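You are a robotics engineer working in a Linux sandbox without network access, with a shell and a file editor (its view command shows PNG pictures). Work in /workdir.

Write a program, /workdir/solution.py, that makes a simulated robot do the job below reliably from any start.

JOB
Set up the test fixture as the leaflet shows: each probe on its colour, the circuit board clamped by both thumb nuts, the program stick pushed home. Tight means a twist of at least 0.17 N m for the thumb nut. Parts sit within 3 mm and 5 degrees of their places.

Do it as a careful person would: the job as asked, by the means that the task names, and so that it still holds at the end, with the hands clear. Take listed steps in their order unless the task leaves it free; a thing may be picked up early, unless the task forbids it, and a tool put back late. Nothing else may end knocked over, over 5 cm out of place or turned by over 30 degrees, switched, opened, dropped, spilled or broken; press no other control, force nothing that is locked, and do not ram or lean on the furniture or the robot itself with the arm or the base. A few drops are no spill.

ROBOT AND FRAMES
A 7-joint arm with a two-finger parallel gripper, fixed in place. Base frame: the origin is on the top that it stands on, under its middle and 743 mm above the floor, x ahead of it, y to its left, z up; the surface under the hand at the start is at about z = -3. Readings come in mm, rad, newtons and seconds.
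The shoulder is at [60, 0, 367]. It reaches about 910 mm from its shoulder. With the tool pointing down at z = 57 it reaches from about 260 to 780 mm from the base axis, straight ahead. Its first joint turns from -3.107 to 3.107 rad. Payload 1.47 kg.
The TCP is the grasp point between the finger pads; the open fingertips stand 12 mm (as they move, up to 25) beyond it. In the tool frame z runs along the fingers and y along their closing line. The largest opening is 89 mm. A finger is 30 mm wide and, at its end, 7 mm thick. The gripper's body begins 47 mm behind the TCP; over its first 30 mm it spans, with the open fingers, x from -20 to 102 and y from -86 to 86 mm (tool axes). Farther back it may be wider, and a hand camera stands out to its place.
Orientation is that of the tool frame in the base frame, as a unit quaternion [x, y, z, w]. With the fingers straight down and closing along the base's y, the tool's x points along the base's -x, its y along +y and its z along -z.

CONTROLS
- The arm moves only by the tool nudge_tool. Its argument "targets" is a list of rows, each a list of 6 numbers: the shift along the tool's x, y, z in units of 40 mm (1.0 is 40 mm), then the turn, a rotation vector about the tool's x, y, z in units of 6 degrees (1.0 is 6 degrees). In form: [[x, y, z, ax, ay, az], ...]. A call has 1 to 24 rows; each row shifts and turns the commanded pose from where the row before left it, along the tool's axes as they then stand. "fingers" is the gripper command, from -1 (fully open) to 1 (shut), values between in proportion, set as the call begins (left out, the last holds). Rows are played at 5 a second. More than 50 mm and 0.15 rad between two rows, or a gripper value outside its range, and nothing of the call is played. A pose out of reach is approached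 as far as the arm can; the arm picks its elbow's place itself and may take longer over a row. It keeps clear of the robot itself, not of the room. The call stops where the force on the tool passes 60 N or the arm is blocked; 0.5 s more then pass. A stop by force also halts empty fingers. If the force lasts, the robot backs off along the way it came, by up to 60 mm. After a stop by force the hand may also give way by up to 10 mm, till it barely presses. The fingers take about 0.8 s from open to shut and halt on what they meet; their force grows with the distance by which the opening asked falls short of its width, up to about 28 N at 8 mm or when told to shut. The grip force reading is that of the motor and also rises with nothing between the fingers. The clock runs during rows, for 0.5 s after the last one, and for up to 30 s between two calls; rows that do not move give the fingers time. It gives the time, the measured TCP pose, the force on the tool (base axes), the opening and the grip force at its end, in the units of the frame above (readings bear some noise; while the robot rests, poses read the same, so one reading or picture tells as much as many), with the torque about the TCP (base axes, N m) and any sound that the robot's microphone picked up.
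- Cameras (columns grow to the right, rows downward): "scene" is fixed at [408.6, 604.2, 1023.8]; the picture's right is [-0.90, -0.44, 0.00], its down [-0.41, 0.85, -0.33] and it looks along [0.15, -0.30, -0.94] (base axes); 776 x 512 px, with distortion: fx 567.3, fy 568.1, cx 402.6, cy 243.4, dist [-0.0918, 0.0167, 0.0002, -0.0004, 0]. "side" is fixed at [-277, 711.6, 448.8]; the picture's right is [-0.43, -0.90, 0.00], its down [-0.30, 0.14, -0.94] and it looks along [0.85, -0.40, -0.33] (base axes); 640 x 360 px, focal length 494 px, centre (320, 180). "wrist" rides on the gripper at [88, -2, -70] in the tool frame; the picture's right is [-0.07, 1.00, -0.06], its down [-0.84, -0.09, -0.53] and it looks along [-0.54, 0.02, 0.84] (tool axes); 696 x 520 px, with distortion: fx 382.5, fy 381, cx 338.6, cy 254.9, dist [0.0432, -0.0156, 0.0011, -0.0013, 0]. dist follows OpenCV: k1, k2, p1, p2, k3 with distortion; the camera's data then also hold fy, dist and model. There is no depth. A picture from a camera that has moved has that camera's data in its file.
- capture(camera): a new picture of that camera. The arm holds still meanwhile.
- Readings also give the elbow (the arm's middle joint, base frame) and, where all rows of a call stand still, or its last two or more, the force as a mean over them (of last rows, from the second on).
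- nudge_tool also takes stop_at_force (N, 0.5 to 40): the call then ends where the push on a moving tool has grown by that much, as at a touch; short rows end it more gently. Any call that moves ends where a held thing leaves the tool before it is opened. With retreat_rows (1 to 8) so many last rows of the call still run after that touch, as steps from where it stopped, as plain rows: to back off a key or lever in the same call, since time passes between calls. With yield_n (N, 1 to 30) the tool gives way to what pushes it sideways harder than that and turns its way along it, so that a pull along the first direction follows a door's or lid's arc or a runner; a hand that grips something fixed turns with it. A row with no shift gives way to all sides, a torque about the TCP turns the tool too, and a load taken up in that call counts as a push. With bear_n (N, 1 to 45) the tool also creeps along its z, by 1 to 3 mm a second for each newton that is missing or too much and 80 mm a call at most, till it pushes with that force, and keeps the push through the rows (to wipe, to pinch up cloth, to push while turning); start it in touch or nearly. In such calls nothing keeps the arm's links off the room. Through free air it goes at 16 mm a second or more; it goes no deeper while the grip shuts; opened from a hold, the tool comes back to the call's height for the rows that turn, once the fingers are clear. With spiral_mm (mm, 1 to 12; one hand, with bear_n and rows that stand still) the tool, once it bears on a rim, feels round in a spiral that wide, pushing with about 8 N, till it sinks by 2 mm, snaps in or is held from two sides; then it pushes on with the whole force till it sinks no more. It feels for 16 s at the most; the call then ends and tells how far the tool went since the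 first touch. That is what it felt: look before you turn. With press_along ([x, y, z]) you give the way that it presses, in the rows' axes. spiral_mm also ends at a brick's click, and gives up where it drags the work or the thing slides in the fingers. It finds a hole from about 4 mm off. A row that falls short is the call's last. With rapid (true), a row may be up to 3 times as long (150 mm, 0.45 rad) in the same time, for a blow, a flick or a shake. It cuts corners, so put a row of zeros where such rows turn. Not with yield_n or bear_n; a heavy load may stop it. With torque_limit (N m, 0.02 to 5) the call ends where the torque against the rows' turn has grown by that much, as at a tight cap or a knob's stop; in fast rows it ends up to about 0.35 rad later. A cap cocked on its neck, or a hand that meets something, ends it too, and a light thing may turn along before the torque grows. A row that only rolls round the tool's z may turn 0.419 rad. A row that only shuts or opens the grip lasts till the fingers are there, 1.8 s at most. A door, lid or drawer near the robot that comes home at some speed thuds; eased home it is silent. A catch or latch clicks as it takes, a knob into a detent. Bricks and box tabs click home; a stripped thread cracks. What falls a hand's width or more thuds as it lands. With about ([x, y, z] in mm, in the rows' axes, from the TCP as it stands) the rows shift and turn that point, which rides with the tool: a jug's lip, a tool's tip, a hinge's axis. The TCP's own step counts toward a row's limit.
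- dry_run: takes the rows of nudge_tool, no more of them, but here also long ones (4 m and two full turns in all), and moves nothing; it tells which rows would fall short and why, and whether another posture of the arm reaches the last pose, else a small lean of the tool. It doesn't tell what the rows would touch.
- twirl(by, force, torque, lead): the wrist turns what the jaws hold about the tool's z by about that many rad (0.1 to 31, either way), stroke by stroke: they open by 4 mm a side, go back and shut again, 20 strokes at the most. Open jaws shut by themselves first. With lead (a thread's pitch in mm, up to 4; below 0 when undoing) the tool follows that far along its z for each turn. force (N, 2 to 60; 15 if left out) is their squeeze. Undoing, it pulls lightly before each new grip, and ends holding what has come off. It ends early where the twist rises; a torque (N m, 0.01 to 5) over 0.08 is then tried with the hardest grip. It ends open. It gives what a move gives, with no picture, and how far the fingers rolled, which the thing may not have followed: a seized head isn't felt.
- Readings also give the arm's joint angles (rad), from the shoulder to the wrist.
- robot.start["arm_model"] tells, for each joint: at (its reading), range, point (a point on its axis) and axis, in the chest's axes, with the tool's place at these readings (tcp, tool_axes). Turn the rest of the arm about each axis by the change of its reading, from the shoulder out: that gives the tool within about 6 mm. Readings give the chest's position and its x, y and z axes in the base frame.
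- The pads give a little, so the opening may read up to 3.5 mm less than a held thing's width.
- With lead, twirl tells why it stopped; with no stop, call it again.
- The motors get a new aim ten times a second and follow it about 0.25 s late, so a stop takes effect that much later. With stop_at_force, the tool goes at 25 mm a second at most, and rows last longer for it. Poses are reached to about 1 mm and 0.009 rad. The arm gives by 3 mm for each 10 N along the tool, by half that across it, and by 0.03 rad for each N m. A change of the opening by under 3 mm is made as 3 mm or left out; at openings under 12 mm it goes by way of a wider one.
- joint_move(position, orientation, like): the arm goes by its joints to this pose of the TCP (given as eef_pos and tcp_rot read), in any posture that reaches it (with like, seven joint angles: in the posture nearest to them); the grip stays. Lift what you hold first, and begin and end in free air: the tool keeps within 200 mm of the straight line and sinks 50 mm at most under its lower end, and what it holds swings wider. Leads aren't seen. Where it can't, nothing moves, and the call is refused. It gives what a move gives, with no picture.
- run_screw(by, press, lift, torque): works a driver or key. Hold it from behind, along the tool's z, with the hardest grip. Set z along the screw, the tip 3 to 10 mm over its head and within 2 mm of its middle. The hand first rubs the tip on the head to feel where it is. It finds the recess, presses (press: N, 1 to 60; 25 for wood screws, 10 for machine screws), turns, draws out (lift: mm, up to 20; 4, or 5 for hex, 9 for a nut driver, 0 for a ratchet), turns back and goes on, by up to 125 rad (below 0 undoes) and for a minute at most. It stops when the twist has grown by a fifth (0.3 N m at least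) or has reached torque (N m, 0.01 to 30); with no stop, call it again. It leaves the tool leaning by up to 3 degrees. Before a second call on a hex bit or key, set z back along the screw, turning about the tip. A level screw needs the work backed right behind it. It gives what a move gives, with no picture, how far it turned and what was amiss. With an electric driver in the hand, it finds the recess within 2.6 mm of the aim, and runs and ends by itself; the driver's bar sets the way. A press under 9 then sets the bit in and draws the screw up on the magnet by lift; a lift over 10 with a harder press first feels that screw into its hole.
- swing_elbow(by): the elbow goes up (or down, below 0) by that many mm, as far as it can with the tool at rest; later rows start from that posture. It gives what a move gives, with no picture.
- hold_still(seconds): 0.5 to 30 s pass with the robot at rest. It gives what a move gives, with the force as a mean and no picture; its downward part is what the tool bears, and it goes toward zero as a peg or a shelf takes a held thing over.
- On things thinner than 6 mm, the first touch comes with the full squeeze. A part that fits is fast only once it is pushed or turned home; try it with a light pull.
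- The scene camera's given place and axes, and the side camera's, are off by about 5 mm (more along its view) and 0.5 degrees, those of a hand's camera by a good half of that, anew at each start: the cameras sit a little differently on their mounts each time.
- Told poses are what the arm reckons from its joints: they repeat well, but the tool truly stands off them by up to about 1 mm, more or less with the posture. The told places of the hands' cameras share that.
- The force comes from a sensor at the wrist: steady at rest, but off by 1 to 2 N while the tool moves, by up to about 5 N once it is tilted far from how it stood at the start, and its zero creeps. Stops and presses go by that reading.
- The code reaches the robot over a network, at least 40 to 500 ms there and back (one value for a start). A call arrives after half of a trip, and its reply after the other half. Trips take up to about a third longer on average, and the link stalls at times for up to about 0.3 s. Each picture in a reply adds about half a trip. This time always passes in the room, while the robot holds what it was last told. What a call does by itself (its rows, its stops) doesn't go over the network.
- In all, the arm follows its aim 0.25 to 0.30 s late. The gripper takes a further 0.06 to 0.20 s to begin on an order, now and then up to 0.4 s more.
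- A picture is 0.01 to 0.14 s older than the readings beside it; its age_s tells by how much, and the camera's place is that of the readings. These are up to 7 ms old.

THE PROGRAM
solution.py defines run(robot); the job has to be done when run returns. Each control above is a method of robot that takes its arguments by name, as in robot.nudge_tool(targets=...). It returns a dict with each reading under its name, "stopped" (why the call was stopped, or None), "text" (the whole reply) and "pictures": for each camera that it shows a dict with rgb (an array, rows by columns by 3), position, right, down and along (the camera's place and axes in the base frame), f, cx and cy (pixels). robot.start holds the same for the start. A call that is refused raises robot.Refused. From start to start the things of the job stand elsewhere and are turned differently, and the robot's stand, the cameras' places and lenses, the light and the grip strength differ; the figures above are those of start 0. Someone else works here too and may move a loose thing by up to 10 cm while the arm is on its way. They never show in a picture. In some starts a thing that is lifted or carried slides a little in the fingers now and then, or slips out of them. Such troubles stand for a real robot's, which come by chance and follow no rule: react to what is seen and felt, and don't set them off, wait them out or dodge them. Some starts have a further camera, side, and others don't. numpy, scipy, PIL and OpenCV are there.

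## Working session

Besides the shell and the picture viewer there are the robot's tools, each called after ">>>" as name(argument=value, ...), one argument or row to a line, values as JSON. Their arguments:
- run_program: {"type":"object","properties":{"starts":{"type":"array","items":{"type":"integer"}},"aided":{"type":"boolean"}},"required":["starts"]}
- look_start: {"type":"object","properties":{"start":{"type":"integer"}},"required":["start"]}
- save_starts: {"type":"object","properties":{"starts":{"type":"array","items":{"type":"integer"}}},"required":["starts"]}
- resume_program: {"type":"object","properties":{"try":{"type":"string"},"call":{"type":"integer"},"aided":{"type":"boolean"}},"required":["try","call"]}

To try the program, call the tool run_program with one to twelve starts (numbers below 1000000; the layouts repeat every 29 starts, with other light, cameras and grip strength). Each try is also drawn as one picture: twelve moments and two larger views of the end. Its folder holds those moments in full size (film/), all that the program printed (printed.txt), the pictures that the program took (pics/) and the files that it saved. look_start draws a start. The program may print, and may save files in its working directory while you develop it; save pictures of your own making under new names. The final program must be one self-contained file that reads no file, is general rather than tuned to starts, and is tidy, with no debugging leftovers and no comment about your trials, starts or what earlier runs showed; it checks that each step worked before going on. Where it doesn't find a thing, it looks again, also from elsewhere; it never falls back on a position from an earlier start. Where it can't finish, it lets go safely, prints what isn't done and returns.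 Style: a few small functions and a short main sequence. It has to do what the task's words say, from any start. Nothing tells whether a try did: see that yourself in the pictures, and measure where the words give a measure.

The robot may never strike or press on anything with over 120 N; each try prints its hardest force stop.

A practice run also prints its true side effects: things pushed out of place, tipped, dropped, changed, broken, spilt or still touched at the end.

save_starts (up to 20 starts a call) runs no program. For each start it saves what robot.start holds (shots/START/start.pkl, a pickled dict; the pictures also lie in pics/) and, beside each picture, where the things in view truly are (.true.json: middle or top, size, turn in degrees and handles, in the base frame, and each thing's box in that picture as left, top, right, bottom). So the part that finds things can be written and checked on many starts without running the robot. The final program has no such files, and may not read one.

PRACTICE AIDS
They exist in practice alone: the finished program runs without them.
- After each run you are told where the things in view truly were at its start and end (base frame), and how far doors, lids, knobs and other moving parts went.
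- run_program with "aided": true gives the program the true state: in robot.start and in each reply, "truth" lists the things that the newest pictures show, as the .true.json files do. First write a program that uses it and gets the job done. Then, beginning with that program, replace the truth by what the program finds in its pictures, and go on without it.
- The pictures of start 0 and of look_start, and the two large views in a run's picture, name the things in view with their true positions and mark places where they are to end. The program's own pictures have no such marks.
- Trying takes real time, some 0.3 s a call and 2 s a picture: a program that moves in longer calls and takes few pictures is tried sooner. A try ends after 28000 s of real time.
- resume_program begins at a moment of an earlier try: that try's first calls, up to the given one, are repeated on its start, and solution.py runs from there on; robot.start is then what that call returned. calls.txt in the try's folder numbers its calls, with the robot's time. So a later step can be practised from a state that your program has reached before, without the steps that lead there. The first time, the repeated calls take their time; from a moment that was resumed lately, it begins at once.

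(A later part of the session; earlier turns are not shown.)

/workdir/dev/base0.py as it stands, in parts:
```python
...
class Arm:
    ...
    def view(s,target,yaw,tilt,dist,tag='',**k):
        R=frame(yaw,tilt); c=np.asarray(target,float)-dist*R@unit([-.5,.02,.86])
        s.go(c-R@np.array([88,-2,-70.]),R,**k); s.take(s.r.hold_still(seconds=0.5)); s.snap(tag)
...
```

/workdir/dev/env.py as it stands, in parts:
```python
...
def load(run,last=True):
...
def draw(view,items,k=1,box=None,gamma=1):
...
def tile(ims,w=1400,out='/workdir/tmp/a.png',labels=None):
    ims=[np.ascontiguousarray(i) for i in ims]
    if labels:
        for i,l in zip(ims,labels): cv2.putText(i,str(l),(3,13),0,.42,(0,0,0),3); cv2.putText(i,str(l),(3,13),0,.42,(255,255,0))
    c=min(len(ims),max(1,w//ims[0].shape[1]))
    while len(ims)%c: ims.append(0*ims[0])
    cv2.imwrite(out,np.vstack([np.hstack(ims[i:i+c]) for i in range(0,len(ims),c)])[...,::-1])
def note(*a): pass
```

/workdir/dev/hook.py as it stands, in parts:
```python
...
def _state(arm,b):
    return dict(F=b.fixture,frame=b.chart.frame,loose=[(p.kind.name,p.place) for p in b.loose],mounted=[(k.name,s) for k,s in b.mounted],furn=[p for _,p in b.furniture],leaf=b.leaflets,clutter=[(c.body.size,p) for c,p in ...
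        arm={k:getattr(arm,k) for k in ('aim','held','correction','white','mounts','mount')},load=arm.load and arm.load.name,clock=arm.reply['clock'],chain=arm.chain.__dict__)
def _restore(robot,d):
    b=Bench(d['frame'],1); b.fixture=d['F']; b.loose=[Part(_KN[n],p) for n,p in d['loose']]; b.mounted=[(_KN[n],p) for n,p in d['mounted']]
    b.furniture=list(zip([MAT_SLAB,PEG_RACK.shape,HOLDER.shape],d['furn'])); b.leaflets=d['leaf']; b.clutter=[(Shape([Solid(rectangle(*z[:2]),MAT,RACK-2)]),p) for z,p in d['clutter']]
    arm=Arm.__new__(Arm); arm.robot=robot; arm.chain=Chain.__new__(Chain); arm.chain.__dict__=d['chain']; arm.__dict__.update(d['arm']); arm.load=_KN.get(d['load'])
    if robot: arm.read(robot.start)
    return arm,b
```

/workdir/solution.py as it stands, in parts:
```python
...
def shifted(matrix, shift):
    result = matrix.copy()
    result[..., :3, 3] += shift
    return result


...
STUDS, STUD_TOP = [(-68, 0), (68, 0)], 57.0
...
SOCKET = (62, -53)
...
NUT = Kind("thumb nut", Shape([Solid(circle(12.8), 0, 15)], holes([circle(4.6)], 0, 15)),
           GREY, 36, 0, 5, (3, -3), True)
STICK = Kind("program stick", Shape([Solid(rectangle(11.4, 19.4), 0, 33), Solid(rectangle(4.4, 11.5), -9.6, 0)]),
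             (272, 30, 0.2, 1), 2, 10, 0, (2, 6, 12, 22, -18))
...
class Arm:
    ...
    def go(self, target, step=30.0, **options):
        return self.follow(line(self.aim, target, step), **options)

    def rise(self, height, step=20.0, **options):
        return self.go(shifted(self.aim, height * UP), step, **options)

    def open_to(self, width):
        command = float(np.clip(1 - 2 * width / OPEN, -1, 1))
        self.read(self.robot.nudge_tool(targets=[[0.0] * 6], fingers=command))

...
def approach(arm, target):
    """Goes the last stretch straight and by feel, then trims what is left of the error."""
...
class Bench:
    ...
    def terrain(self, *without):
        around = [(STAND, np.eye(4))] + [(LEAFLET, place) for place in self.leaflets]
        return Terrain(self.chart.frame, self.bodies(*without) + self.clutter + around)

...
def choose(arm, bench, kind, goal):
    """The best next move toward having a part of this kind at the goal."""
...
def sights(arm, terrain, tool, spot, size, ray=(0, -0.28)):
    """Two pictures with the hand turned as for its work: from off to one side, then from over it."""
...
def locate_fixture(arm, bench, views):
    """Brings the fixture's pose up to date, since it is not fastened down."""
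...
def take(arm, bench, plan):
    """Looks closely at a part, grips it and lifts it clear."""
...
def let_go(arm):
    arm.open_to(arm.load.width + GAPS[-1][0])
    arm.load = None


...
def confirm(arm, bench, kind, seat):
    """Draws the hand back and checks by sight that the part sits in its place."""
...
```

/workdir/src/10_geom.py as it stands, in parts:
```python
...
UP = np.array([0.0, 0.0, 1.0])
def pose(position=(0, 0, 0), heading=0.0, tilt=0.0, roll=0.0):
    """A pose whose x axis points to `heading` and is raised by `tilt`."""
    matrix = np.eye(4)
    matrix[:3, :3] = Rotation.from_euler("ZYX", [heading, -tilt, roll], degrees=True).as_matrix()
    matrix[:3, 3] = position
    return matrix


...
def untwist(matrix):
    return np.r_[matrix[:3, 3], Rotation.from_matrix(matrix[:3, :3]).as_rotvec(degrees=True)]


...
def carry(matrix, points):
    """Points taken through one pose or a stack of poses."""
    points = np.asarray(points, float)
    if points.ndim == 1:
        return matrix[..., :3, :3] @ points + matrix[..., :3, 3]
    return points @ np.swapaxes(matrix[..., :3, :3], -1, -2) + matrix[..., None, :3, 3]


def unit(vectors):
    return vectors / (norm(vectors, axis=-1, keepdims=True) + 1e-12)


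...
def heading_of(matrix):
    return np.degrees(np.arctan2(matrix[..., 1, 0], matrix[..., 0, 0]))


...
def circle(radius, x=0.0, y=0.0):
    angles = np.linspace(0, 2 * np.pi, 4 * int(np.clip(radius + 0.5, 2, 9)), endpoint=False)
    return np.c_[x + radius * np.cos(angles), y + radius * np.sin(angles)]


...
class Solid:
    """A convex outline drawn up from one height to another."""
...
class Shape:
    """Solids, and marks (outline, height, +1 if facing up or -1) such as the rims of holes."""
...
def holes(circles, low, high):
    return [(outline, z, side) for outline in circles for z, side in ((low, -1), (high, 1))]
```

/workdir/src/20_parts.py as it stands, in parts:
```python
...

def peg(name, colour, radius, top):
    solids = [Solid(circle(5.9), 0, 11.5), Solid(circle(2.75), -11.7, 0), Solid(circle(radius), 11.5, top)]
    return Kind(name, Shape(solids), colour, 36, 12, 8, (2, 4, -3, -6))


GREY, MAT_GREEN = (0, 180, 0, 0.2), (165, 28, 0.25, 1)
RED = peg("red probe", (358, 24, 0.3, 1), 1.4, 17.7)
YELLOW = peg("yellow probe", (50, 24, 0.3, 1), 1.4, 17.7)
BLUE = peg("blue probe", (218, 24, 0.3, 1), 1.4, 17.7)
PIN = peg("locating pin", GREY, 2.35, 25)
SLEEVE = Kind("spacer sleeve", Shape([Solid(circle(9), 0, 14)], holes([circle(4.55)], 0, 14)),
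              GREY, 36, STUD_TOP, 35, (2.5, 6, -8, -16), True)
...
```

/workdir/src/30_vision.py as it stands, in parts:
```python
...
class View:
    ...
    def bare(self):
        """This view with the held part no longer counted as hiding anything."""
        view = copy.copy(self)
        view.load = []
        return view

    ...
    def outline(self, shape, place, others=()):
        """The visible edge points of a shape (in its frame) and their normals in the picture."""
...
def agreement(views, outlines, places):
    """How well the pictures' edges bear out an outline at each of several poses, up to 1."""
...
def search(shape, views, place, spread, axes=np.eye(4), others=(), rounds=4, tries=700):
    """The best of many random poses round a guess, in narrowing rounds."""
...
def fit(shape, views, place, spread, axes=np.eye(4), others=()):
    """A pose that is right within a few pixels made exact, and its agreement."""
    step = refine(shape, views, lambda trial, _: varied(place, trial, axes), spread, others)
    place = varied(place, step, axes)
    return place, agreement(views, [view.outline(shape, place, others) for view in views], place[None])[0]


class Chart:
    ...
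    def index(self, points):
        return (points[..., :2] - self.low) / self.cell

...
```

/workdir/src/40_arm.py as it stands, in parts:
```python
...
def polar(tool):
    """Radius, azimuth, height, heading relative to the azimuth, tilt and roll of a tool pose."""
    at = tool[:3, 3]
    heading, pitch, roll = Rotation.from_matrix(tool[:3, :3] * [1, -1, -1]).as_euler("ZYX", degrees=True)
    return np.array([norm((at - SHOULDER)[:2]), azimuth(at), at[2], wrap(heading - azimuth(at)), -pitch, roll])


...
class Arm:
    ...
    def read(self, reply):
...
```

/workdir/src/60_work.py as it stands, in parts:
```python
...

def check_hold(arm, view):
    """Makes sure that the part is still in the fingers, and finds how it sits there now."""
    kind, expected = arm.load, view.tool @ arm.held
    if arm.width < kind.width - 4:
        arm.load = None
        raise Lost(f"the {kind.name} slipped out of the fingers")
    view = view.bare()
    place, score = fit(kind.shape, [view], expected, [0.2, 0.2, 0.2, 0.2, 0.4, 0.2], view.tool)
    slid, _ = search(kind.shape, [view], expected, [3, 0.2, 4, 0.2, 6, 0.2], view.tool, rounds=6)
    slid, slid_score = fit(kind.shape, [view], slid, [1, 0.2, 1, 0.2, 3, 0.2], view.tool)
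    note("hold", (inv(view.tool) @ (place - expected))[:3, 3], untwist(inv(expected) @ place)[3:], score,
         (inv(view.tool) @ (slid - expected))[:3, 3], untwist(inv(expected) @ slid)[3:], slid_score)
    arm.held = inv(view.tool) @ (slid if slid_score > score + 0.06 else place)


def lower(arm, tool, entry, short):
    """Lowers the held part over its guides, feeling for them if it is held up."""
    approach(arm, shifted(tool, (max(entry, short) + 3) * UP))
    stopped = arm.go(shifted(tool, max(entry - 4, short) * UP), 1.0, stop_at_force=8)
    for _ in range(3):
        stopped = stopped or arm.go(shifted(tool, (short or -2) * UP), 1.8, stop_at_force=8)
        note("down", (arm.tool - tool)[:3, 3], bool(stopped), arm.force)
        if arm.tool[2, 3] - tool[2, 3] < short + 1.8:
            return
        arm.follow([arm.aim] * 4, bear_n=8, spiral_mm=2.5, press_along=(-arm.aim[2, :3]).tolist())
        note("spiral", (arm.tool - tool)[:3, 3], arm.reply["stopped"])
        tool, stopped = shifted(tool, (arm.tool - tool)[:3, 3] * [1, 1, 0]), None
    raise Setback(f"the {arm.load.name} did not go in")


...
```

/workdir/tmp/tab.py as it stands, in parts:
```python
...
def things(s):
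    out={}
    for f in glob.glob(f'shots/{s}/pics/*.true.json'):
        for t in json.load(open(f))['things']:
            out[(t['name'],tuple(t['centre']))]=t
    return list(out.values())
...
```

View /workdir/tmp/a.png

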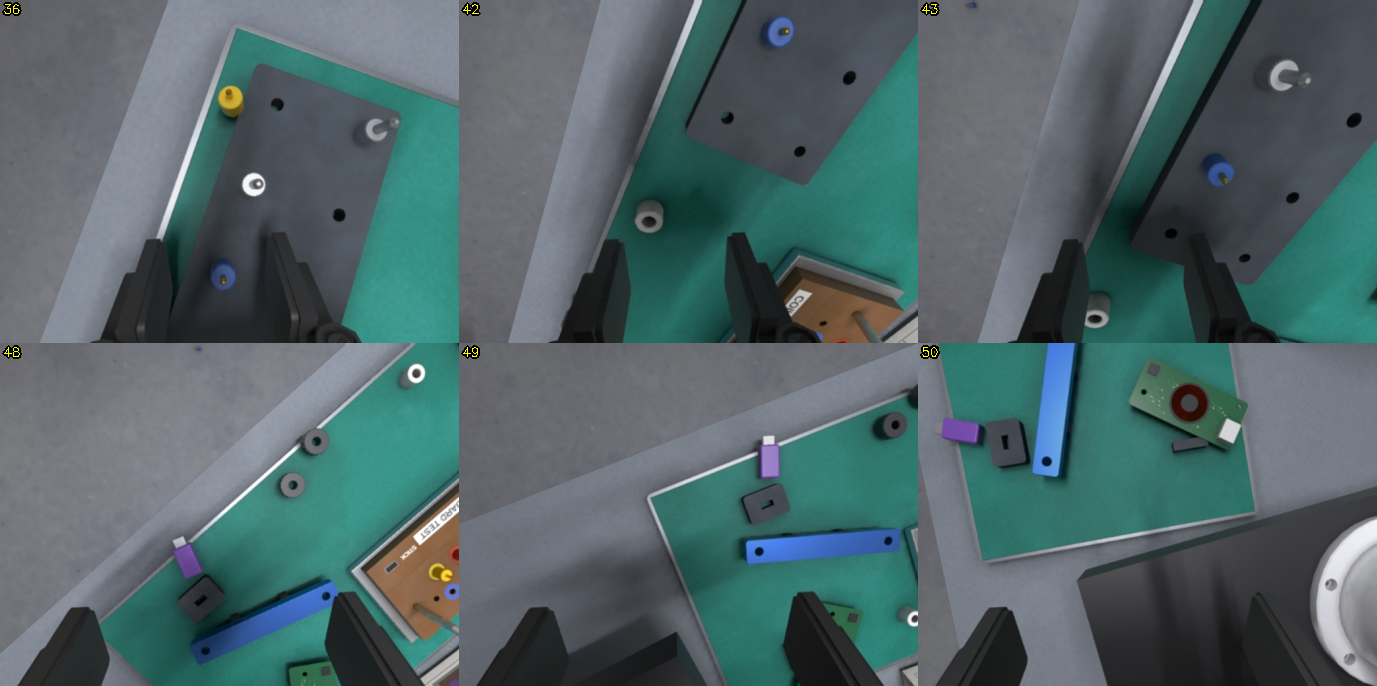

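```bash
cd /workdir && cat tmp/tab.py; cat dev/lay.py | head -30; ls tmp | head -80; ls shots/4 shots/4/pics
```

```text
import json,glob,pickle,collections
def things(s):
    out={}
    for f in glob.glob(f'shots/{s}/pics/*.true.json'):
        for t in json.load(open(f))['things']:
            out[(t['name'],tuple(t['centre']))]=t
    return list(out.values())
if __name__=='__main__':
  for s in range(40):
    d=pickle.load(open(f'shots/{s}/start.pkl','rb'))
    T=things(s)
    st=[t for t in T if t['name']=='program stick']
    print(s,d['eef_pos'],d['tcp_rot'],list(d['pictures'])[2:],len(T),[(t['centre'],t['size'],t['yaw'],t['tilt'],t['foot_top_z']) for t in st], [(t['name'],t['tilt']) for t in T if t['tilt'] and t['name']!='program stick'])
import sys,pickle,json
exec(open('src/10_geom.py').read())
sys.path.insert(0,'dev'); sys.path.insert(0,'tmp')
import meas; from tab import things
np.set_printoptions(precision=2,suppress=True,linewidth=200)
def feat(im):
    f=im.astype(np.float32)+8; return np.dstack([np.log(f[...,0]/f[...,1]),np.log(f[...,2]/f[...,1])])
d=pickle.load(open('shots/3/start.pkl','rb')); s3={'pic':d['pictures']['scene']}
out={};ims=[]
for s in range(29):
    d=pickle.load(open(f'shots/{s}/start.pkl','rb')); v={'pic':d['pictures']['scene']}; T=things(s)
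    zm=[t for t in T if t['name']=='clamp bridge'][0]['foot_top_z'][0]
    c=np.mean([t['centre'] for t in T if t['name'] in('carrier plate','circuit board')],0); c[2]=zm+24
    pl,bo=[np.array([t['centre'] for t in T if t['name']==n][0]) for n in('carrier plate','circuit board')]
    y0=np.degrees(np.arctan2(*(bo-pl)[1::-1]))
    tp=feat(meas.ortho(s3,np.zeros(6),[484.5,124.64,33.28],179.89,200,150,1)); best=(-1,)
    for y in np.arange(y0-14,y0+14,.5):
        r=cv2.matchTemplate(feat(meas.ortho(v,np.zeros(6),c,y,340,290,1)),tp,cv2.TM_CCOEFF_NORMED); _,m,_,l=cv2.minMaxLoc(r)
        if m>best[0]: best=(m,y,carry(pose(c,y),[l[0]-70,70-l[1],0]))
    out[s]=best; print(s,round(best[0],2),round(best[1],1),best[2].round(),'robot at',carry(inv(pose(best[2],best[1])),[0,0,0])[:2].round(),end='\n' if s%2 else ' | ')
    im=meas.ortho(v,np.zeros(6),carry(pose(best[2],best[1]),[0,-20,-36]),best[1],900,560,.39); cv2.putText(im,str(s),(3,14),0,.5,(255,255,0))
    for vv in (100,): cv2.line(im,(0,int((280-vv-20)*.39)),(400,int((280-vv-20)*.39)),(255,0,0))
    ims.append(im)
pickle.dump(out,open('tmp/fix.pkl','wb'))
ims=ims[:28]
cv2.imwrite('tmp/a.png',np.vstack([np.hstack(ims[i:i+4]) for i in range(0,28,4)])[...,::-1])
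a.png
b.png
bench0.pkl
bench20.pkl
bench21.pkl
bench22.pkl
bench24.pkl
bench26.pkl
bench4.pkl
bench5.pkl
bench8.pkl
bench9.pkl
det_0.png
det_20.png
det_21.png
det_22.png
det_24.png
det_26.png
det_4.png
det_5.png
det_8.png
det_9.png
fix.pkl
h3_0.5.npy
h3_0.npy
log.txt
o1
o2
sc0.png
sc12.png
sc16.png
sc4.png
sc8.png
scx.png
t.py
t1.py
tab.py
tab2.py
shots/4:
pics
start.pkl

shots/4/pics:
000_scene.json
000_scene.png
000_scene.true.json
000_side.json
000_side.png
000_side.true.json
000_wrist.json
000_wrist.png
000_wrist.true.json
```

```bash
cd /workdir && cat > tmp/t1.py <<'E'
exec(open('dev/env.py').read())
for r in ('012_start4','012_start22'):
  z=load(r); S=pickle.load(open(z.dir+'/states.pkl','rb')); R=S[0]['furn'][1]
  print(r,untwist(inv(S[0]['F'])@R))
  for i in (2,10,18,24,30,36,42,48,54):
    T=z.L[i]['pic'].get('truth') or []
    print(i,[(t['name'][:3],*carry(inv(R),t['centre']).round().astype(int).tolist(),t['tilt']) for t in T if ('probe' in t['name'] or 'pin' in t['name']) and norm(carry(inv(R),t['centre']))<130])
E
python tmp/t1.py | cut -c1-260
```

```text
012_start4 [-234.96 -147.57  -24.      0.      0.     -0.07]
2 [('red', 22, 25, 17, 0), ('yel', -61, -48, 16, 6), ('blu', 22, -26, 17, 0), ('blu', 68, -47, 16, 5), ('red', 69, 24, 17, 0), ('yel', -24, 24, 17, 0), ('loc', -69, 25, 21, 0), ('loc', -23, -26, 21, 0)]
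10 [('red', 22, 25, 17, 0), ('yel', -61, -48, 16, 6), ('blu', 22, -26, 17, 0), ('blu', 68, -47, 16, 5), ('red', 69, 24, 17, 0), ('yel', -24, 24, 17, 0), ('loc', -69, 25, 21, 0), ('loc', -23, -26, 21, 0)]
18 [('red', 22, 25, 17, 0), ('yel', -61, -48, 16, 6), ('blu', 22, -26, 17, 0), ('blu', 68, -47, 16, 5), ('red', 69, 24, 17, 0), ('yel', -24, 24, 17, 0), ('loc', -69, 25, 21, 0), ('loc', -23, -26, 21, 0)]
24 [('yel', -61, -48, 16, 6), ('blu', 22, -26, 17, 0), ('blu', 68, -47, 16, 5), ('red', 69, 24, 17, 0), ('yel', -24, 24, 17, 0), ('loc', -69, 25, 21, 0), ('loc', -23, -26, 21, 0)]
30 [('yel', -61, -49, 16, 9), ('blu', 22, -26, 17, 0), ('blu', 68, -48, 16, 10), ('yel', -24, 24, 17, 0), ('loc', -69, 25, 21, 0), ('loc', -23, -26, 21, 0)]
36 [('yel', -61, -49, 16, 9), ('blu', 22, -26, 17, 0), ('blu', 68, -49, 16, 10), ('loc', -69, 25, 21, 0), ('loc', -23, -26, 21, 0)]
42 [('blu', 22, -26, 17, 0), ('loc', -69, 25, 21, 0), ('loc', -23, -26, 21, 0)]
48 [('blu', 22, -26, 17, 0), ('loc', -69, 25, 21, 0), ('loc', -23, -26, 21, 0)]
54 [('loc', -69, 25, 21, 0), ('loc', -23, -26, 21, 0)]
012_start22 [-235.11 -147.99  -24.      0.      0.     -0.03]
2 [('red', 23, -25, 18, 0), ('yel', -23, -26, 18, 0), ('blu', -70, 46, 18, 4), ('blu', -23, 24, 18, 0), ('red', 69, 25, 18, 0), ('yel', 69, -25, 18, 0), ('loc', 19, 49, 20, 0), ('loc', -69, -25, 22, 0)]
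10 [('red', 23, -25, 18, 0), ('yel', -23, -26, 18, 0), ('blu', -70, 46, 18, 4), ('blu', -23, 24, 18, 0), ('red', 69, 25, 18, 0), ('yel', 69, -25, 18, 0), ('loc', 19, 49, 20, 0), ('loc', -69, -25, 22, 0)]
18 [('red', 23, -25, 18, 0), ('yel', -23, -26, 18, 0), ('blu', -70, 46, 18, 4), ('blu', -23, 24, 18, 0), ('red', 69, 25, 18, 0), ('yel', 69, -25, 18, 0), ('loc', 19, 49, 20, 0), ('loc', -69, -25, 22, 0)]
24 [('red', 23, -25, 18, 0), ('yel', -23, -26, 18, 0), ('blu', -70, 47, 18, 5), ('blu', -23, 24, 18, 0), ('yel', 69, -25, 18, 0), ('loc', 19, 49, 20, 0), ('loc', -69, -25, 22, 0)]
30 [('yel', -23, -26, 18, 0), ('blu', -70, 47, 18, 6), ('blu', -23, 24, 18, 0), ('yel', 69, -25, 18, 0), ('loc', 19, 49, 20, 0), ('loc', -69, -25, 22, 0)]
36 [('yel', -23, -26, 18, 0), ('blu', -70, 47, 18, 7), ('blu', -23, 24, 18, 0), ('loc', 19, 49, 20, 0), ('loc', -69, -25, 22, 0)]
42 [('blu', -70, 47, 18, 7), ('blu', -23, 24, 18, 0), ('loc', 19, 49, 20, 0), ('loc', -69, -25, 22, 0)]
48 [('blu', -70, 47, 18, 7), ('loc', 19, 49, 20, 0), ('loc', -69, -25, 22, 0)]
54 [('loc', 19, 49, 20, 0), ('loc', -69, -25, 22, 0)]
```

```bash
cd /workdir && cat > tmp/t1.py <<'E'
exec(open('dev/env.py').read())
sys.path.insert(0,'tmp'); from tab import things
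fx=pickle.load(open('tmp/fix.pkl','rb'))
H=np.array([(x,y) for x in (-69,-23,23,69) for y in (-25,25)])
for s in range(40):
    m,y,c=fx[s%29]; R=pose(c,y)@pose([-235,-148,-24]); T=things(s)
    P=[(t['name'][:3],carry(inv(R),t['centre']),t['tilt']) for t in T if 'probe' in t['name'] or 'pin' in t['name']]
    d=np.array([p[:2]-H[norm(H-p[:2],axis=1).argmin()] for _,p,_ in P]); off=np.median(d,0)
    print(s,len(P),[(n,*(p[:2]-off).round().astype(int).tolist(),t) for (n,p,t),e in zip(P,d) if norm(e-off)>4 or t>2])
E
python tmp/t1.py | cut -c1-260
```

```text
0 8 [('red', 15, 51, 0), ('yel', -25, 52, 0)]
1 8 [('red', 72, -48, 0)]
2 8 [('blu', -65, 51, 0)]
3 8 []
4 8 [('yel', -61, -47, 6), ('blu', 68, -47, 5)]
5 8 []
6 8 [('red', -66, -29, 0), ('blu', -69, 21, 0), ('red', 23, -50, 0), ('loc', 71, -21, 0), ('loc', 69, 29, 0)]
7 8 [('yel', 91, -44, 7), ('yel', 63, 45, 5)]
8 8 [('yel', 22, -53, 0), ('loc', -29, 52, 0)]
9 8 [('yel', 92, -28, 6)]
10 8 []
11 8 [('red', 69, 51, 0), ('loc', -17, -51, 0)]
12 8 [('blu', -35, 46, 2)]
13 8 [('blu', 96, -38, 0)]
14 8 [('yel', 70, 47, 5)]
15 8 [('red', -125, -19, 0), ('yel', -68, 19, 0), ('blu', -35, -41, 0), ('blu', 21, -3, 0), ('red', -24, 8, 0), ('yel', 9, -51, 0), ('loc', -80, -30, 0), ('loc', -113, 30, 0)]
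16 8 [('blu', 92, -24, 6)]
17 8 [('red', -114, -26, 0), ('red', -115, 24, 0)]
18 8 [('loc', -24, -50, 0)]
19 8 []
20 8 []
21 8 []
22 8 [('blu', -69, 47, 4), ('loc', 20, 49, 0)]
23 8 [('blu', 94, -24, 0), ('blu', 67, 47, 4)]
24 8 [('loc', 65, 47, 6)]
25 8 [('yel', -13, -49, 0)]
26 8 [('blu', -6, 47, 6)]
27 8 []
28 8 [('yel', -21, -52, 0)]
29 8 [('red', -22, 0, 0), ('yel', -69, 0, 0), ('blu', 23, 1, 0), ('blu', 23, 50, 0), ('red', -69, 49, 0), ('yel', -25, 77, 0), ('loc', 69, 0, 0), ('loc', 69, 51, 0)]
30 8 [('red', 72, -48, 0)]
31 8 [('blu', -65, 51, 0)]
32 8 []
33 8 [('yel', -61, -47, 6), ('blu', 68, -47, 6)]
34 8 []
35 8 [('red', -66, -29, 0), ('blu', -69, 21, 0), ('red', 23, -50, 0), ('loc', 71, -21, 0), ('loc', 69, 29, 0)]
36 8 [('yel', 63, 45, 5)]
37 8 [('yel', 22, -52, 0), ('loc', -29, 52, 0)]
38 8 [('loc', -64, -47, 5)]
39 8 [('red', -79, 53, 0), ('loc', 72, 48, 6)]
```

```bash
cd /workdir && cat > tmp/t1.py <<'E'
exec(open('dev/env.py').read())
z=load('012_start22'); ims=[];L=[]
for i,kind in ((21,RED),(57,PIN),(63,PIN),(68,SLEEVE),(69,SLEEVE),(74,SLEEVE),(78,SLEEVE),(92,SLEEVE)):
    v=z[i]; T=z.L[i]['pic']['truth']
    t=min((t for t in T if t['name']==kind.name),key=lambda t:norm(t['centre']-v.tool[:3,3]))
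    print(i,v.tag,carry(inv(v.tool),t['centre']),t['tilt'],polar(v.tool),z.L[i]['width'])
    mid=(kind.shape.corners[:,2].max()+kind.shape.corners[:,2].min())/2
    ims.append(draw(v,[(kind.shape,pose(t['centre']-mid*UP))],2,85,.7)); L.append(i)
tile(ims,labels=L)
E
python tmp/t1.py | cut -c1-260
```

```text
21 sights<bring<run [ 0.18 -0.38 21.91] 0 [466.53  16.63  86.91   4.18  -0.07   0.11] 11.6
57 sights<bring<run [-11.9    0.41  19.58] 0 [502.33  20.79 112.58  49.95   0.02   0.22] 11.9
63 sights<bring<run [-10.47  -0.47  20.35] 1 [402.42  19.75 118.79 141.56  45.07  -0.54] 11.6
68 sights<bring<run [ 0.37 -0.62 20.49] 0 [451.1   23.58 142.49 -42.5    0.01   0.16] 17.6
69 sights<bring<run [ 0.93 -0.16 19.78] 0 [507.44  17.09 131.78 -36.03   0.02   0.16] 17.6
74 put_aside<run<run [ 8.97 -0.43 17.65] 90 [501.2   33.95  51.34  -3.69  -4.83  -0.05] 16.7
78 sights<bring<run [-5.91  0.64 22.42] 0 [360.94  23.86 126.4  156.81 -39.91  -0.36] 16.7
92 sights<bring<run [ 0.21  0.05 19.17] 0 [380.01  22.6  131.17 -31.46  -0.11   0.15] 17.3
```

View /workdir/tmp/a.png

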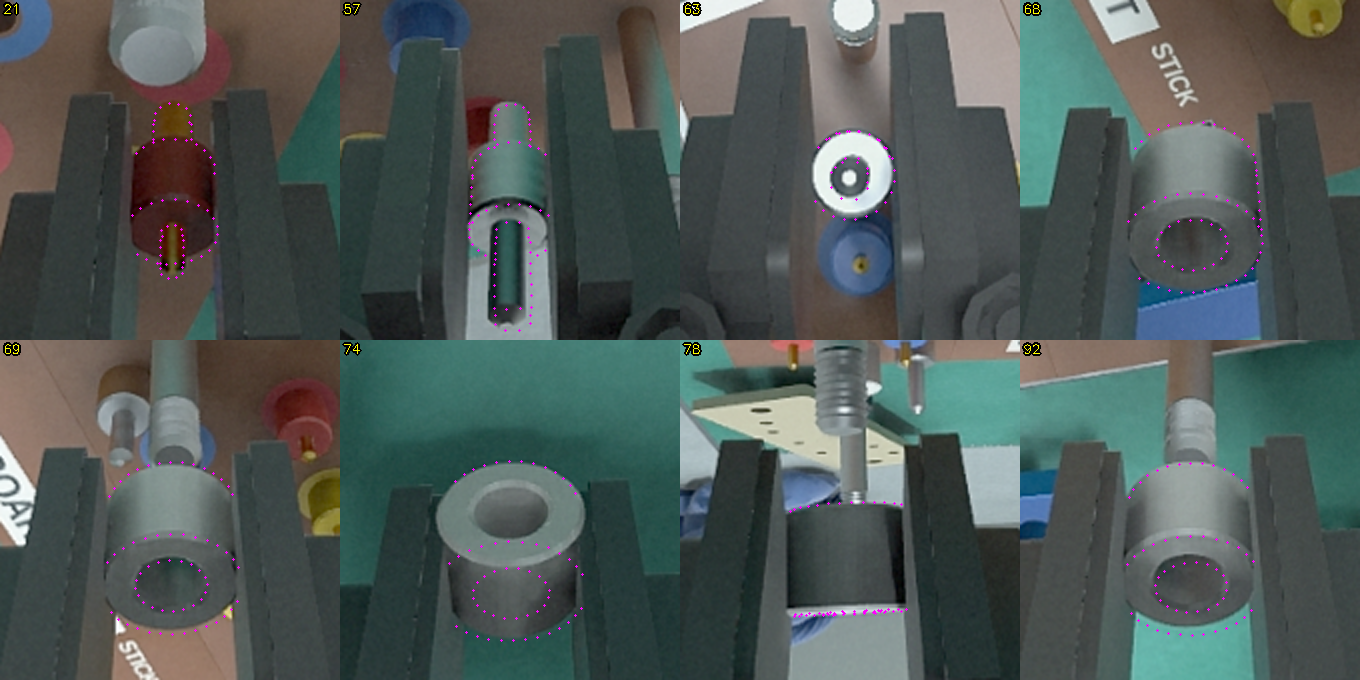

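```bash
cd /workdir && cat > tmp/t1.py <<'E'
exec(open('dev/env.py').read())
from scipy.optimize import minimize
def cases(kind):
  out=[]
  for r in ('012_start22','012_start4'):
    z=load(r)
    for i,d in enumerate(z.L):
        if 'bring' in d['tag'] or ('sights' in d['tag']):
            v=z[i]; T=[t for t in d['pic']['truth'] if t['name'].split()[-1]==kind.name.split()[-1]]
            t=min(T,key=lambda t:norm(t['centre']-v.tool[:3,3]))
            if norm(t['centre']-v.tool[:3,3])<35 and t['tilt']<2: out.append((v,np.array(t['centre']),t['size']))
  return out
mk={SLEEVE:(lambda p:Shape([Solid(circle(p[0]),0,p[1])],holes([circle(p[2])],0,p[1])),[9,14,4.55]),
 RED:(lambda p:Shape([Solid(circle(p[0]),0,p[1]),Solid(circle(p[2]),p[3],0),Solid(circle(p[4]),p[1],p[5])]),[5.9,11.5,2.75,-11.7,1.4,17.7]),
 PIN:(lambda p:Shape([Solid(circle(p[0]),0,p[1]),Solid(circle(p[2]),p[3],0),Solid(circle(p[4]),p[1],p[5])]),[5.9,11.5,2.75,-11.7,2.35,25])}
for kind,(f,p) in mk.items():
    C=cases(kind)[:14]; p=np.array(p,float); mid={SLEEVE:7,RED:2.5,PIN:6.5}[kind]
    for it in range(4):
        sh=f(p); P=[]
        for v,c,_ in C:
            ray=unit(c-v.eye[:3,3]); ax=np.eye(4); y=unit(np.cross(ray,np.cross(v.tool[:3,1],ray))); ax[:3,:3]=np.c_[np.cross(y,ray),y,ray]
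            P.append(search(sh,[v],pose(c-mid*UP),[.5,.5,0,.5,.5,.5],ax)[0])
        sc=lambda q:(lambda s:np.mean([agreement([v],[v.outline(s,T)],T[None])[0] for (v,_,_),T in zip(C,P)]))(f(q))
        for k in range(len(p)):
            ds=np.arange(-.4,.41,.1); p[k]+=ds[np.argmax([sc(p+np.eye(len(p))[k]*d) for d in ds])]
        print(kind.name,len(C),p,round(sc(p),3),np.mean([T[:3,3]-(c-mid*UP) for (v,c,_),T in zip(C,P)],0))
E
python tmp/t1.py | cut -c1-260
```

```text
spacer sleeve 6 [ 8.7  13.8   4.35] 0.502 [ 0.17 -0.54 -0.33]
spacer sleeve 6 [ 8.7  13.6   4.35] 0.562 [ 0.07 -0.32 -0.38]
spacer sleeve 6 [ 8.7  13.5   4.35] 0.577 [ 0.05 -0.33 -0.31]
spacer sleeve 6 [ 8.7  13.4   4.35] 0.578 [ 0.05 -0.31 -0.28]
red probe 14 [  5.7   11.4    2.75 -11.7    1.4   17.7 ] 0.435 [ 0.49  0.14 -0.45]
red probe 14 [  5.7   11.4    2.75 -11.3    1.4   17.7 ] 0.436 [ 0.5   0.14 -0.46]
red probe 14 [  5.7   11.4    2.85 -11.4    1.4   17.7 ] 0.432 [ 0.54  0.15 -0.5 ]
red probe 14 [  5.7   11.4    2.85 -11.5    1.4   17.7 ] 0.434 [ 0.51  0.15 -0.47]
locating pin 4 [  5.5   11.5    2.65 -12.     2.35  25.1 ] 0.665 [-0.1  -0.12 -0.25]
locating pin 4 [  5.4   11.6    2.65 -11.8    2.35  25.1 ] 0.685 [-0.05  0.1  -0.27]
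locating pin 4 [  5.4   11.6    2.65 -11.8    2.35  25.1 ] 0.691 [-0.06  0.17 -0.3 ]
locating pin 4 [  5.4   11.6    2.65 -11.8    2.35  25.1 ] 0.691 [-0.06  0.17 -0.3 ]
```

```bash
cd /workdir && python - <<'E'
import re
p='src/20_parts.py'; s=open(p).read()
s=s.replace('''def peg(name, colour, radius, top):
    solids = [Solid(circle(5.9), 0, 11.5), Solid(circle(2.75), -11.7, 0), Solid(circle(radius), 11.5, top)]''','''def peg(name, colour, collar, radius, top):
    solids = [Solid(circle(collar), 0, 11.5), Solid(circle(2.75), -11.7, 0), Solid(circle(radius), 11.5, top)]''')
s=s.replace('1), 1.4, 17.7)','1), 5.75, 1.4, 17.7)').replace('GREY, 2.35, 25)','GREY, 5.55, 2.35, 25)')
s=s.replace('Shape([Solid(circle(9), 0, 14)], holes([circle(4.55)], 0, 14))','Shape([Solid(circle(8.75), 0, 13.7)], holes([circle(4.4)], 0, 13.7))')
open(p,'w').write(s)
p='src/60_work.py'; s=open(p).read()
a=s.index('def check_hold'); b=s.index('def lower')
s=s[:a]+'''def check_hold(arm, view):
    """Finds how the held part sits now: its weight may have drawn it down or round in the fingers."""
    shape, expected, views = arm.load.shape, view.tool @ arm.held, [view.bare()]
    level = pose(heading=heading_of(view.tool))
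    place, score = fit(shape, views, expected, [0.2, 0.2, 0.2, 0.2, 0.4, 0.2], level)
    slid, _ = search(shape, views, expected, [0, 0.2, 4, 0.2, 6, 0.2], level, rounds=6)
    slid, slid_score = fit(shape, views, slid, [0.2, 0.2, 1, 0.2, 3, 0.2], level)
    note("hold", (inv(view.tool) @ (place - expected))[:3, 3], untwist(inv(expected) @ place)[3:], score,
         (inv(view.tool) @ (slid - expected))[:3, 3], untwist(inv(expected) @ slid)[3:], slid_score)
    arm.held = inv(view.tool) @ (slid if slid_score > score + 0.06 else place)


'''+s[b:]
open(p,'w').write(s)
E
cat dev/exp4.py dev/exp5.py; python -c "
import pickle;d=pickle.load(open('shots/4/start.pkl','rb'));print(d.keys());print(d['arm_model']['range'])"; tail -3 runs/012_start22/calls.txt; grep -il twirl runs/*/printed.txt
```

```text
def run(robot):
    arm=Arm(robot)
    f0=find_fixture(arm); F=calibrate(arm,f0)
    print(untwist(inv(f0)@F),untwist(arm.correction),untwist(F))
    side=np.sign(carry(inv(F),SHOULDER)[0])
    for x,y in [(-90,30),(-270,20),(-270,-140),(-90,-140),(90,-140),(270,-140),(270,20),(90,30)]:
        X=carry(F,[x*side,y,MAT]); C=[]
        for turn in (0,-30,30,-60,60):
            for tilt in range(-5,50,5):
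                for d in (280,):
                  for back in (0,40,80,120):
                    T=aimed(arm,X-back*unit((X-SHOULDER)*[1,1,0]),azimuth(X)+turn,tilt,d); e=(T@arm.camera)[:3,3]
                    C.append((strain(T)+(norm((e-X)[:2])/60)**2+abs(turn)/60+back/100,len(C),T,turn,tilt,back))
        c=next(c for c in sorted(C) if arm.chain.solve(c[2]) is not None); r=[arm.swing(t,arm.chain.solve(t)) for t in stations(arm.tool,c[2])]; arm.look()
        if any(r) or abs(arm.joints[2])>.6: print(x,y,c[3:],r,arm.reply['joint angles'])
    for k in range(3):
        T=hand([480+k*17,100,150],0,0); arm.swing(T,arm.chain.solve(T)); e=arm.tool[:3,3]-T[:3,3]; E=[]
        for i in range(6):
            arm.read(robot.nudge_tool(targets=[[.0825,.0825,.0825,0,0,0]])); E.append(arm.tool[:3,3]-carry(T,np.ones(3)*3.3*(i+1)))
        print('after swing',e,np.mean(E,0),np.std(E,0))
    _pk.dump((F,robot.capture(camera='scene').get('truth')),open('F.pkl','wb'))
def run(robot):
    arm=Arm(robot)
    F=calibrate(arm,find_fixture(arm)); bench=Bench(F); Bench.update=lambda s,v:None
    _pk.dump((F,None),open('F.pkl','wb'))
    survey(arm,bench)
dict_keys(['stopped', 'text', 'clock', 'eef_pos', 'tcp_rot', 'wrist_force', 'moment', 'width', 'grasp_force', 'joint angles', 'elbow', 'chest position', 'chest axes', 'pictures', 'arm_model'])
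[[-3.05433, 3.05433], [-2.02458, 2.05949], [-3.05433, 3.05433], [-0.05236, 3.15905], [-3.05433, 3.05433], [-1.65806, 3.10669], [-3.05433, 3.05433]]
638 882.4 s hold_still
639 882.4 s capture
640 883.7 s hold_still
runs/006_start3/printed.txt
```

```bash
cd /workdir && grep -i twirl runs/006_start3/printed.txt | cut -c1-330 | head -8; cat > dev/exp7.py <<'E'
def run(robot):
    arm,bench=_restore(robot,_pk.load(open('/workdir/runs/012_start22/states.pkl','rb'))[-1]); S=[]
    def show(w,name):
        r=arm.reply; T=[t for t in r['truth'] if t['name']==name]
        t=min(T,key=lambda t:norm(t['centre']-arm.tool[:3,3])) if T else None
        print(w,carry(inv(bench.fixture),(arm.tool@arm.held)[:3,3]).round(1),round(polar(arm.tool)[3]),'F',arm.force.round(1),'M',r['moment'][2],'w',arm.width,(r['stopped'] or '')[:60],r.get('sound',''),{k:r[k] for k in r if k not in K})
    K=set(robot.start)|{'mean force','truth'}
    try:
        plan=choose(arm,bench,NUT,bench.fixture@pose([*STUDS[0],STUD_TOP])); take(arm,bench,plan)
        goal=plan.goal; tool=goal@inv(arm.held); goal=goal@pose(heading=(80-polar(tool)[3])*np.sign(goal[2,2])); seat=inv(bench.fixture)@goal
        views=sights(arm,bench.terrain(),goal@inv(arm.held),carry(bench.fixture,[0,-15,0]),130,(0,-.2)); check_hold(arm,views[-1]); locate_fixture(arm,bench,views)
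        tool=bench.fixture@seat@inv(arm.held); approach(arm,shifted(tool,3*UP)); show('over',NUT.name); S.append(_state(arm,bench))
        for k in range(10):
            arm.rise(-1); arm.read(robot.hold_still(seconds=.5)); show('dn',NUT.name)
            if arm.force[2]>5: break
        for k in range(4):
            arm.go(arm.aim@pose(heading=45)); show('turn',NUT.name)
        for k in range(8):
            arm.rise(1); arm.read(robot.hold_still(seconds=.5)); show('up',NUT.name)
            if arm.force[2]<-4: break
        else: return
        arm.rise(-2); arm.go(arm.aim@pose(heading=0)); arm.load=None; arm.open_to(34); arm.go(arm.aim@pose(heading=-100)); show('back',NUT.name)
        for k in range(6):
            arm.read(robot.twirl(by=31,lead=1.25,torque=.24,force=15)); show('twirl',NUT.name); print(arm.reply['text'].split('\n')[0][:300],arm.reply['clock'])
            if 'torque asked' in arm.reply['text']: break
        print(arm.reply['text'])
        arm.aim=arm.tool; confirm(arm,bench,NUT,pose([*STUDS[0],46.6]))
        plan=choose(arm,bench,STICK,bench.fixture@pose([*SOCKET,0],90)); take(arm,bench,plan); seat=inv(bench.fixture)@plan.goal
        views=sights(arm,bench.terrain(),plan.goal@inv(arm.held),carry(bench.fixture,[0,-15,0]),130,(0,-.2)); check_hold(arm,views[-1]); locate_fixture(arm,bench,views)
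        tool=bench.fixture@seat@inv(arm.held); approach(arm,shifted(tool,14*UP)); S.append(_state(arm,bench))
        for k in range(20):
            arm.rise(-1.5); show('dn',STICK.name)
            if arm.force[2]>45: break
        arm.rise(.3*arm.force[2]); show('rel',STICK.name); let_go(arm); confirm(arm,bench,STICK,seat)
    except Setback as e: print('STOP',e)
    finally: _pk.dump(S,open('states.pkl','wb'))
E
cat src/[1-6]*.py dev/exp7.py dev/hook.py > solution.py; python -m pyflakes solution.py 2>&1 | head; python -m py_compile solution.py
```

```text
twirl [-0.26  1.38 55.52] 233.3 [0.12, 0.157, 0.208, 2.588, -0.08, 0.398, -0.29] wrist_force: [-0.3, 0.0, 0.4] | mean force: [-0.32, -0.09, 0.37] | moment: [0.0, -0.05, -0.01] | width: 0.0 | grasp_force: 22.4 | fingers rolled: 4.014 | strokes: 2 | stopped: the grip shut on nothing {'name': 'thumb nut', 'centre': [429.0, 206.0, 1
twirl [-2.06 -1.8  54.42] 316.4 [0.831, 0.548, -0.586, 2.086, 0.476, 0.639, 3.074] wrist_force: [-0.5, -0.3, 0.1] | mean force: [-0.66, -0.21, 0.03] | moment: [0.03, -0.09, 0.0] | width: 38.8 | grasp_force: 0.0 | fingers rolled: 20.42 | strokes: 7 {'name': 'thumb nut', 'centre': [552.0, 123.0, 92.0], 'size': [26.0, 26.0, 15.0], 
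twirl [-0.17 -1.82 51.42] 377.8 [0.845, 0.571, -0.609, 2.073, 0.529, 0.649, 3.04] wrist_force: [-0.6, 0.0, 0.1] | mean force: [-0.64, -0.01, 0.11] | moment: [-0.01, -0.11, -0.01] | width: 38.4 | grasp_force: 0.1 | fingers rolled: 15.708 | strokes: 6 {'name': 'thumb nut', 'centre': [552.0, 123.0, 88.0], 'size': [26.0, 26.0, 15.0]
twirl [-0.06 -2.07 48.52] 438.4 [0.84, 0.583, -0.606, 2.061, 0.529, 0.66, 3.053] wrist_force: [-0.6, 0.2, 0.0] | mean force: [-0.5, 0.28, -0.07] | moment: [-0.04, -0.11, 0.0] | width: 38.4 | grasp_force: 0.1 | fingers rolled: 15.708 | strokes: 6 {'name': 'thumb nut', 'centre': [552.0, 122.0, 85.0], 'size': [26.0, 26.0, 15.0], 'y
twirl [-0.5  -2.38 47.12] 473.6 [0.335, 0.485, -0.091, 2.087, 0.072, 0.581, 0.7] wrist_force: [-0.5, 0.0, 0.0] | mean force: [-0.53, 0.1, 0.06] | moment: [-0.02, -0.09, 0.0] | width: 38.8 | grasp_force: 0.0 | fingers rolled: 4.067 | strokes: 4 | stopped: the twist at the wrist rose to the torque asked for {'name': 'thumb nut', '
python3.13: No module named pyflakes
```

>>> resume_program(
  try="012_start22",
  call=640,
  aided=true,
)

```text
start 22: the program ran to its end; ended at 1181 s after 69 calls; force stops 0; side effects: none; picture: runs/013_start22/film.png
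truly, at the start (base frame, mm): red probe middle [688.0, 324.0, 29.0], turned 163.0 degrees; yellow probe middle [734.0, 325.0, 29.0], turned -74.0 degrees; blue probe middle [782.0, 254.0, 29.0], turned 35.0 degrees; blue probe middle [734.0, 275.0, 29.0], turned -40.0 degrees; red probe middle [642.0, 273.0, 29.0], turned -145.0 degrees; yellow probe middle [642.0, 323.0, 29.0], turned -74.0 degrees; locating pin middle [693.0, 250.0, 31.0], turned 54.0 degrees; locating pin middle [780.0, 325.0, 33.0], turned -172.0 degrees; spacer sleeve middle [434.0, 40.0, 8.0], turned -16.0 degrees; spacer sleeve middle [305.0, 193.0, 19.0], turned 111.0 degrees; carrier plate middle [714.0, 136.0, 26.0], turned -158.0 degrees; circuit board middle [261.0, 114.0, 30.0], turned 168.0 degrees; clamp bridge middle [354.0, 264.0, 25.0], turned -93.0 degrees; thumb nut middle [423.0, 332.0, 19.0], turned 167.0 degrees; thumb nut middle [276.0, 334.0, 19.0], turned 22.0 degrees; program stick middle [241.0, 302.0, 36.0], turned -174.0 degrees
truly, at the end (base frame, mm): red probe middle [478.0, 162.0, 39.0], turned 159.0 degrees; yellow probe middle [450.0, 162.0, 39.0], turned 138.0 degrees; blue probe middle [507.0, 163.0, 39.0], turned 34.0 degrees; blue probe middle [451.0, 132.0, 39.0], turned -48.0 degrees; red probe middle [507.0, 132.0, 39.0], turned -145.0 degrees; yellow probe middle [479.0, 132.0, 39.0], turned -83.0 degrees; locating pin middle [526.0, 166.0, 43.0], turned 104.0 degrees; locating pin middle [433.0, 137.0, 43.0], turned -31.0 degrees; spacer sleeve middle [519.0, 288.0, 20.0], turned 70.0 degrees; spacer sleeve middle [546.0, 148.0, 43.0], turned 49.0 degrees; carrier plate middle [478.0, 147.0, 51.0], turned -179.0 degrees; circuit board middle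 [478.0, 146.0, 61.0], turned -179.0 degrees; clamp bridge middle [478.0, 147.0, 73.0], turned -179.0 degrees; thumb nut middle [423.0, 332.0, 19.0], turned 167.0 degrees; thumb nut middle [547.0, 148.0, 86.0], turned 105.0 degrees; program stick middle [241.0, 302.0, 36.0], turned -174.0 degrees
n [-68.    0.   57.9] 81 F [-0.2 -0.5 -0.7] M 0.0 w 25.7   {}
dn [-68.    0.   56.6] 81 F [-0.6 -0.3 -0.4] M 0.0 w 25.7   {}
dn [-68.    0.   55.5] 81 F [-0.5 -0.2 -0.4] M 0.0 w 25.7   {}
dn [-67.5   0.3  54. ] 81 F [ 0.3 -0.5 -2.1] M 0.01 w 25.7   {}
dn [-67.5   0.2  54. ] 81 F [-0.1 -0.6 -0.5] M 0.01 w 25.7   {}
dn [-67.4   0.2  54. ] 81 F [-0.8 -0.2  2.1] M 0.01 w 25.7   {}
dn [-67.5   0.2  53.9] 81 F [-1.7 -0.6  4.5] M 0.01 w 25.7   {}
dn [-67.5   0.2  53.9] 81 F [-2.9 -1.   6.7] M 0.01 w 25.7   {}
turn [-68.2   0.1  53.4] 36 F [-1.1 -1.2  4.8] M 0.0 w 25.1   {"joints allow a turn about the tool's z of": [4.363, -3.142]}
turn [-68.6   0.2  53.2] -9 F [-1.7 -2.3  4. ] M 0.02 w 25.7   {"joints allow a turn about the tool's z of": [3.491, -3.84]}
turn [-68.7   0.5  52.9] -54 F [-2.4 -2.   4.4] M 0.02 w 25.1   {"joints allow a turn about the tool's z of": [2.793, -4.712]}
turn [-68.6   0.8  52.6] -99 F [-1.1 -2.8  4.9] M 0.01 w 25.1   {"joints allow a turn about the tool's z of": [1.92, -5.411]}
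up [-68.5   0.7  52.6] -99 F [ 0.5 -2.6  2.8] M -0.02 w 25.1   {}
up [-68.6   0.7  52.5] -99 F [ 1.6 -2.5  0.2] M 0.0 w 25.1   {}
up [-68.5   0.6  52.5] -99 F [ 2.6 -2.6 -2. ] M 0.01 w 25.1   {}
up [-68.5   0.6  52.6] -99 F [ 3.7 -2.3 -4.3] M 0.01 w 25.1   {}
back [-68.   -1.3  53.1] 1 F [-0.4 -0.4 -0.3] M 0.0 w 34.3   {"joints allow a turn about the tool's z of": [3.665, -3.665]}
twirl [-70.6   1.   50.3] 170 F [-0.7 -0.5 -0.3] M 0.0 w 39.2   {'fingers rolled': 19.024, 'strokes': 7}
clock: 1025.7 1025.7
twirl [-68.4   1.7  47.6] 169 F [-0.1 -0.  -0.4] M 0.0 w 38.3   {'fingers rolled': 15.708, 'strokes': 6}
clock: 1087.6 1087.6
twirl [-69.1   1.8  45.4] 168 F [-0.4 -0.2 -0.4] M 0.01 w 38.3   {'fingers rolled': 15.708, 'strokes': 6}
clock: 1148.9 1148.9
twirl [-69.    1.2  45.6] -112 F [-0.1 -0.3 -0.3] M 0.01 w 38.3 the twist at the wrist rose to the torque asked for  {'fingers rolled': 2.67, 'strokes': 3}
clock: 1173.7 1173.7
clock: 1173.7
eef_pos: [547.1, 147.0, 108.3]
tcp_rot: [-0.677, 0.736, 0.001, -0.001]
wrist_force: [-0.1, -0.4, -0.6]
mean force: [-0.13, -0.3, -0.3]
moment: [0.06, -0.04, 0.01]
width: 38.3
grasp_force: 0.1
joint angles: [0.604, 0.51, -0.312, 2.079, 0.272, 0.593, 1.756]
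elbow: [223.0, 93.1, 598.0]
chest position: [0.0, 0.1, 367.1]
chest axes: [[1.0, 0.0, 0.0], [0.0, 1.0, 0.0], [0.0, 0.0, 1.0]]
fingers rolled: 2.67
strokes: 3
stopped: the twist at the wrist rose to the torque asked for
STOP the thumb nut does not sit in its place
real 764 cpu 1
```

```bash
cd /workdir && cat runs/013_start22/log.txt; python - <<'E'
s=open('dev/exp7.py').read()
a=s.index("        plan=choose(arm,bench,NUT"); b=s.index("        plan=choose(arm,bench,STICK")
open('dev/exp8.py','w').write(s[:a]+s[b:])
E
cat src/[1-6]*.py dev/exp8.py dev/hook.py > solution.py; python -m py_compile solution.py
```

```text
 | seen (0.1 0.5 -0.2 0 0 0) 0.56 | grip 25.70 (-0.2 -0.5 -0.2) | hold (-0.2 -0.1 -0.2) (0 0 0) 0.42 (0 -0.4 -0.3) (-1.7 1 -0.6) 0.51 | fixture (0 0.4 -0.6 0.1) 0.69 | confirm (-0.3 1.4 -3.5 0 0 0) 0.46
```

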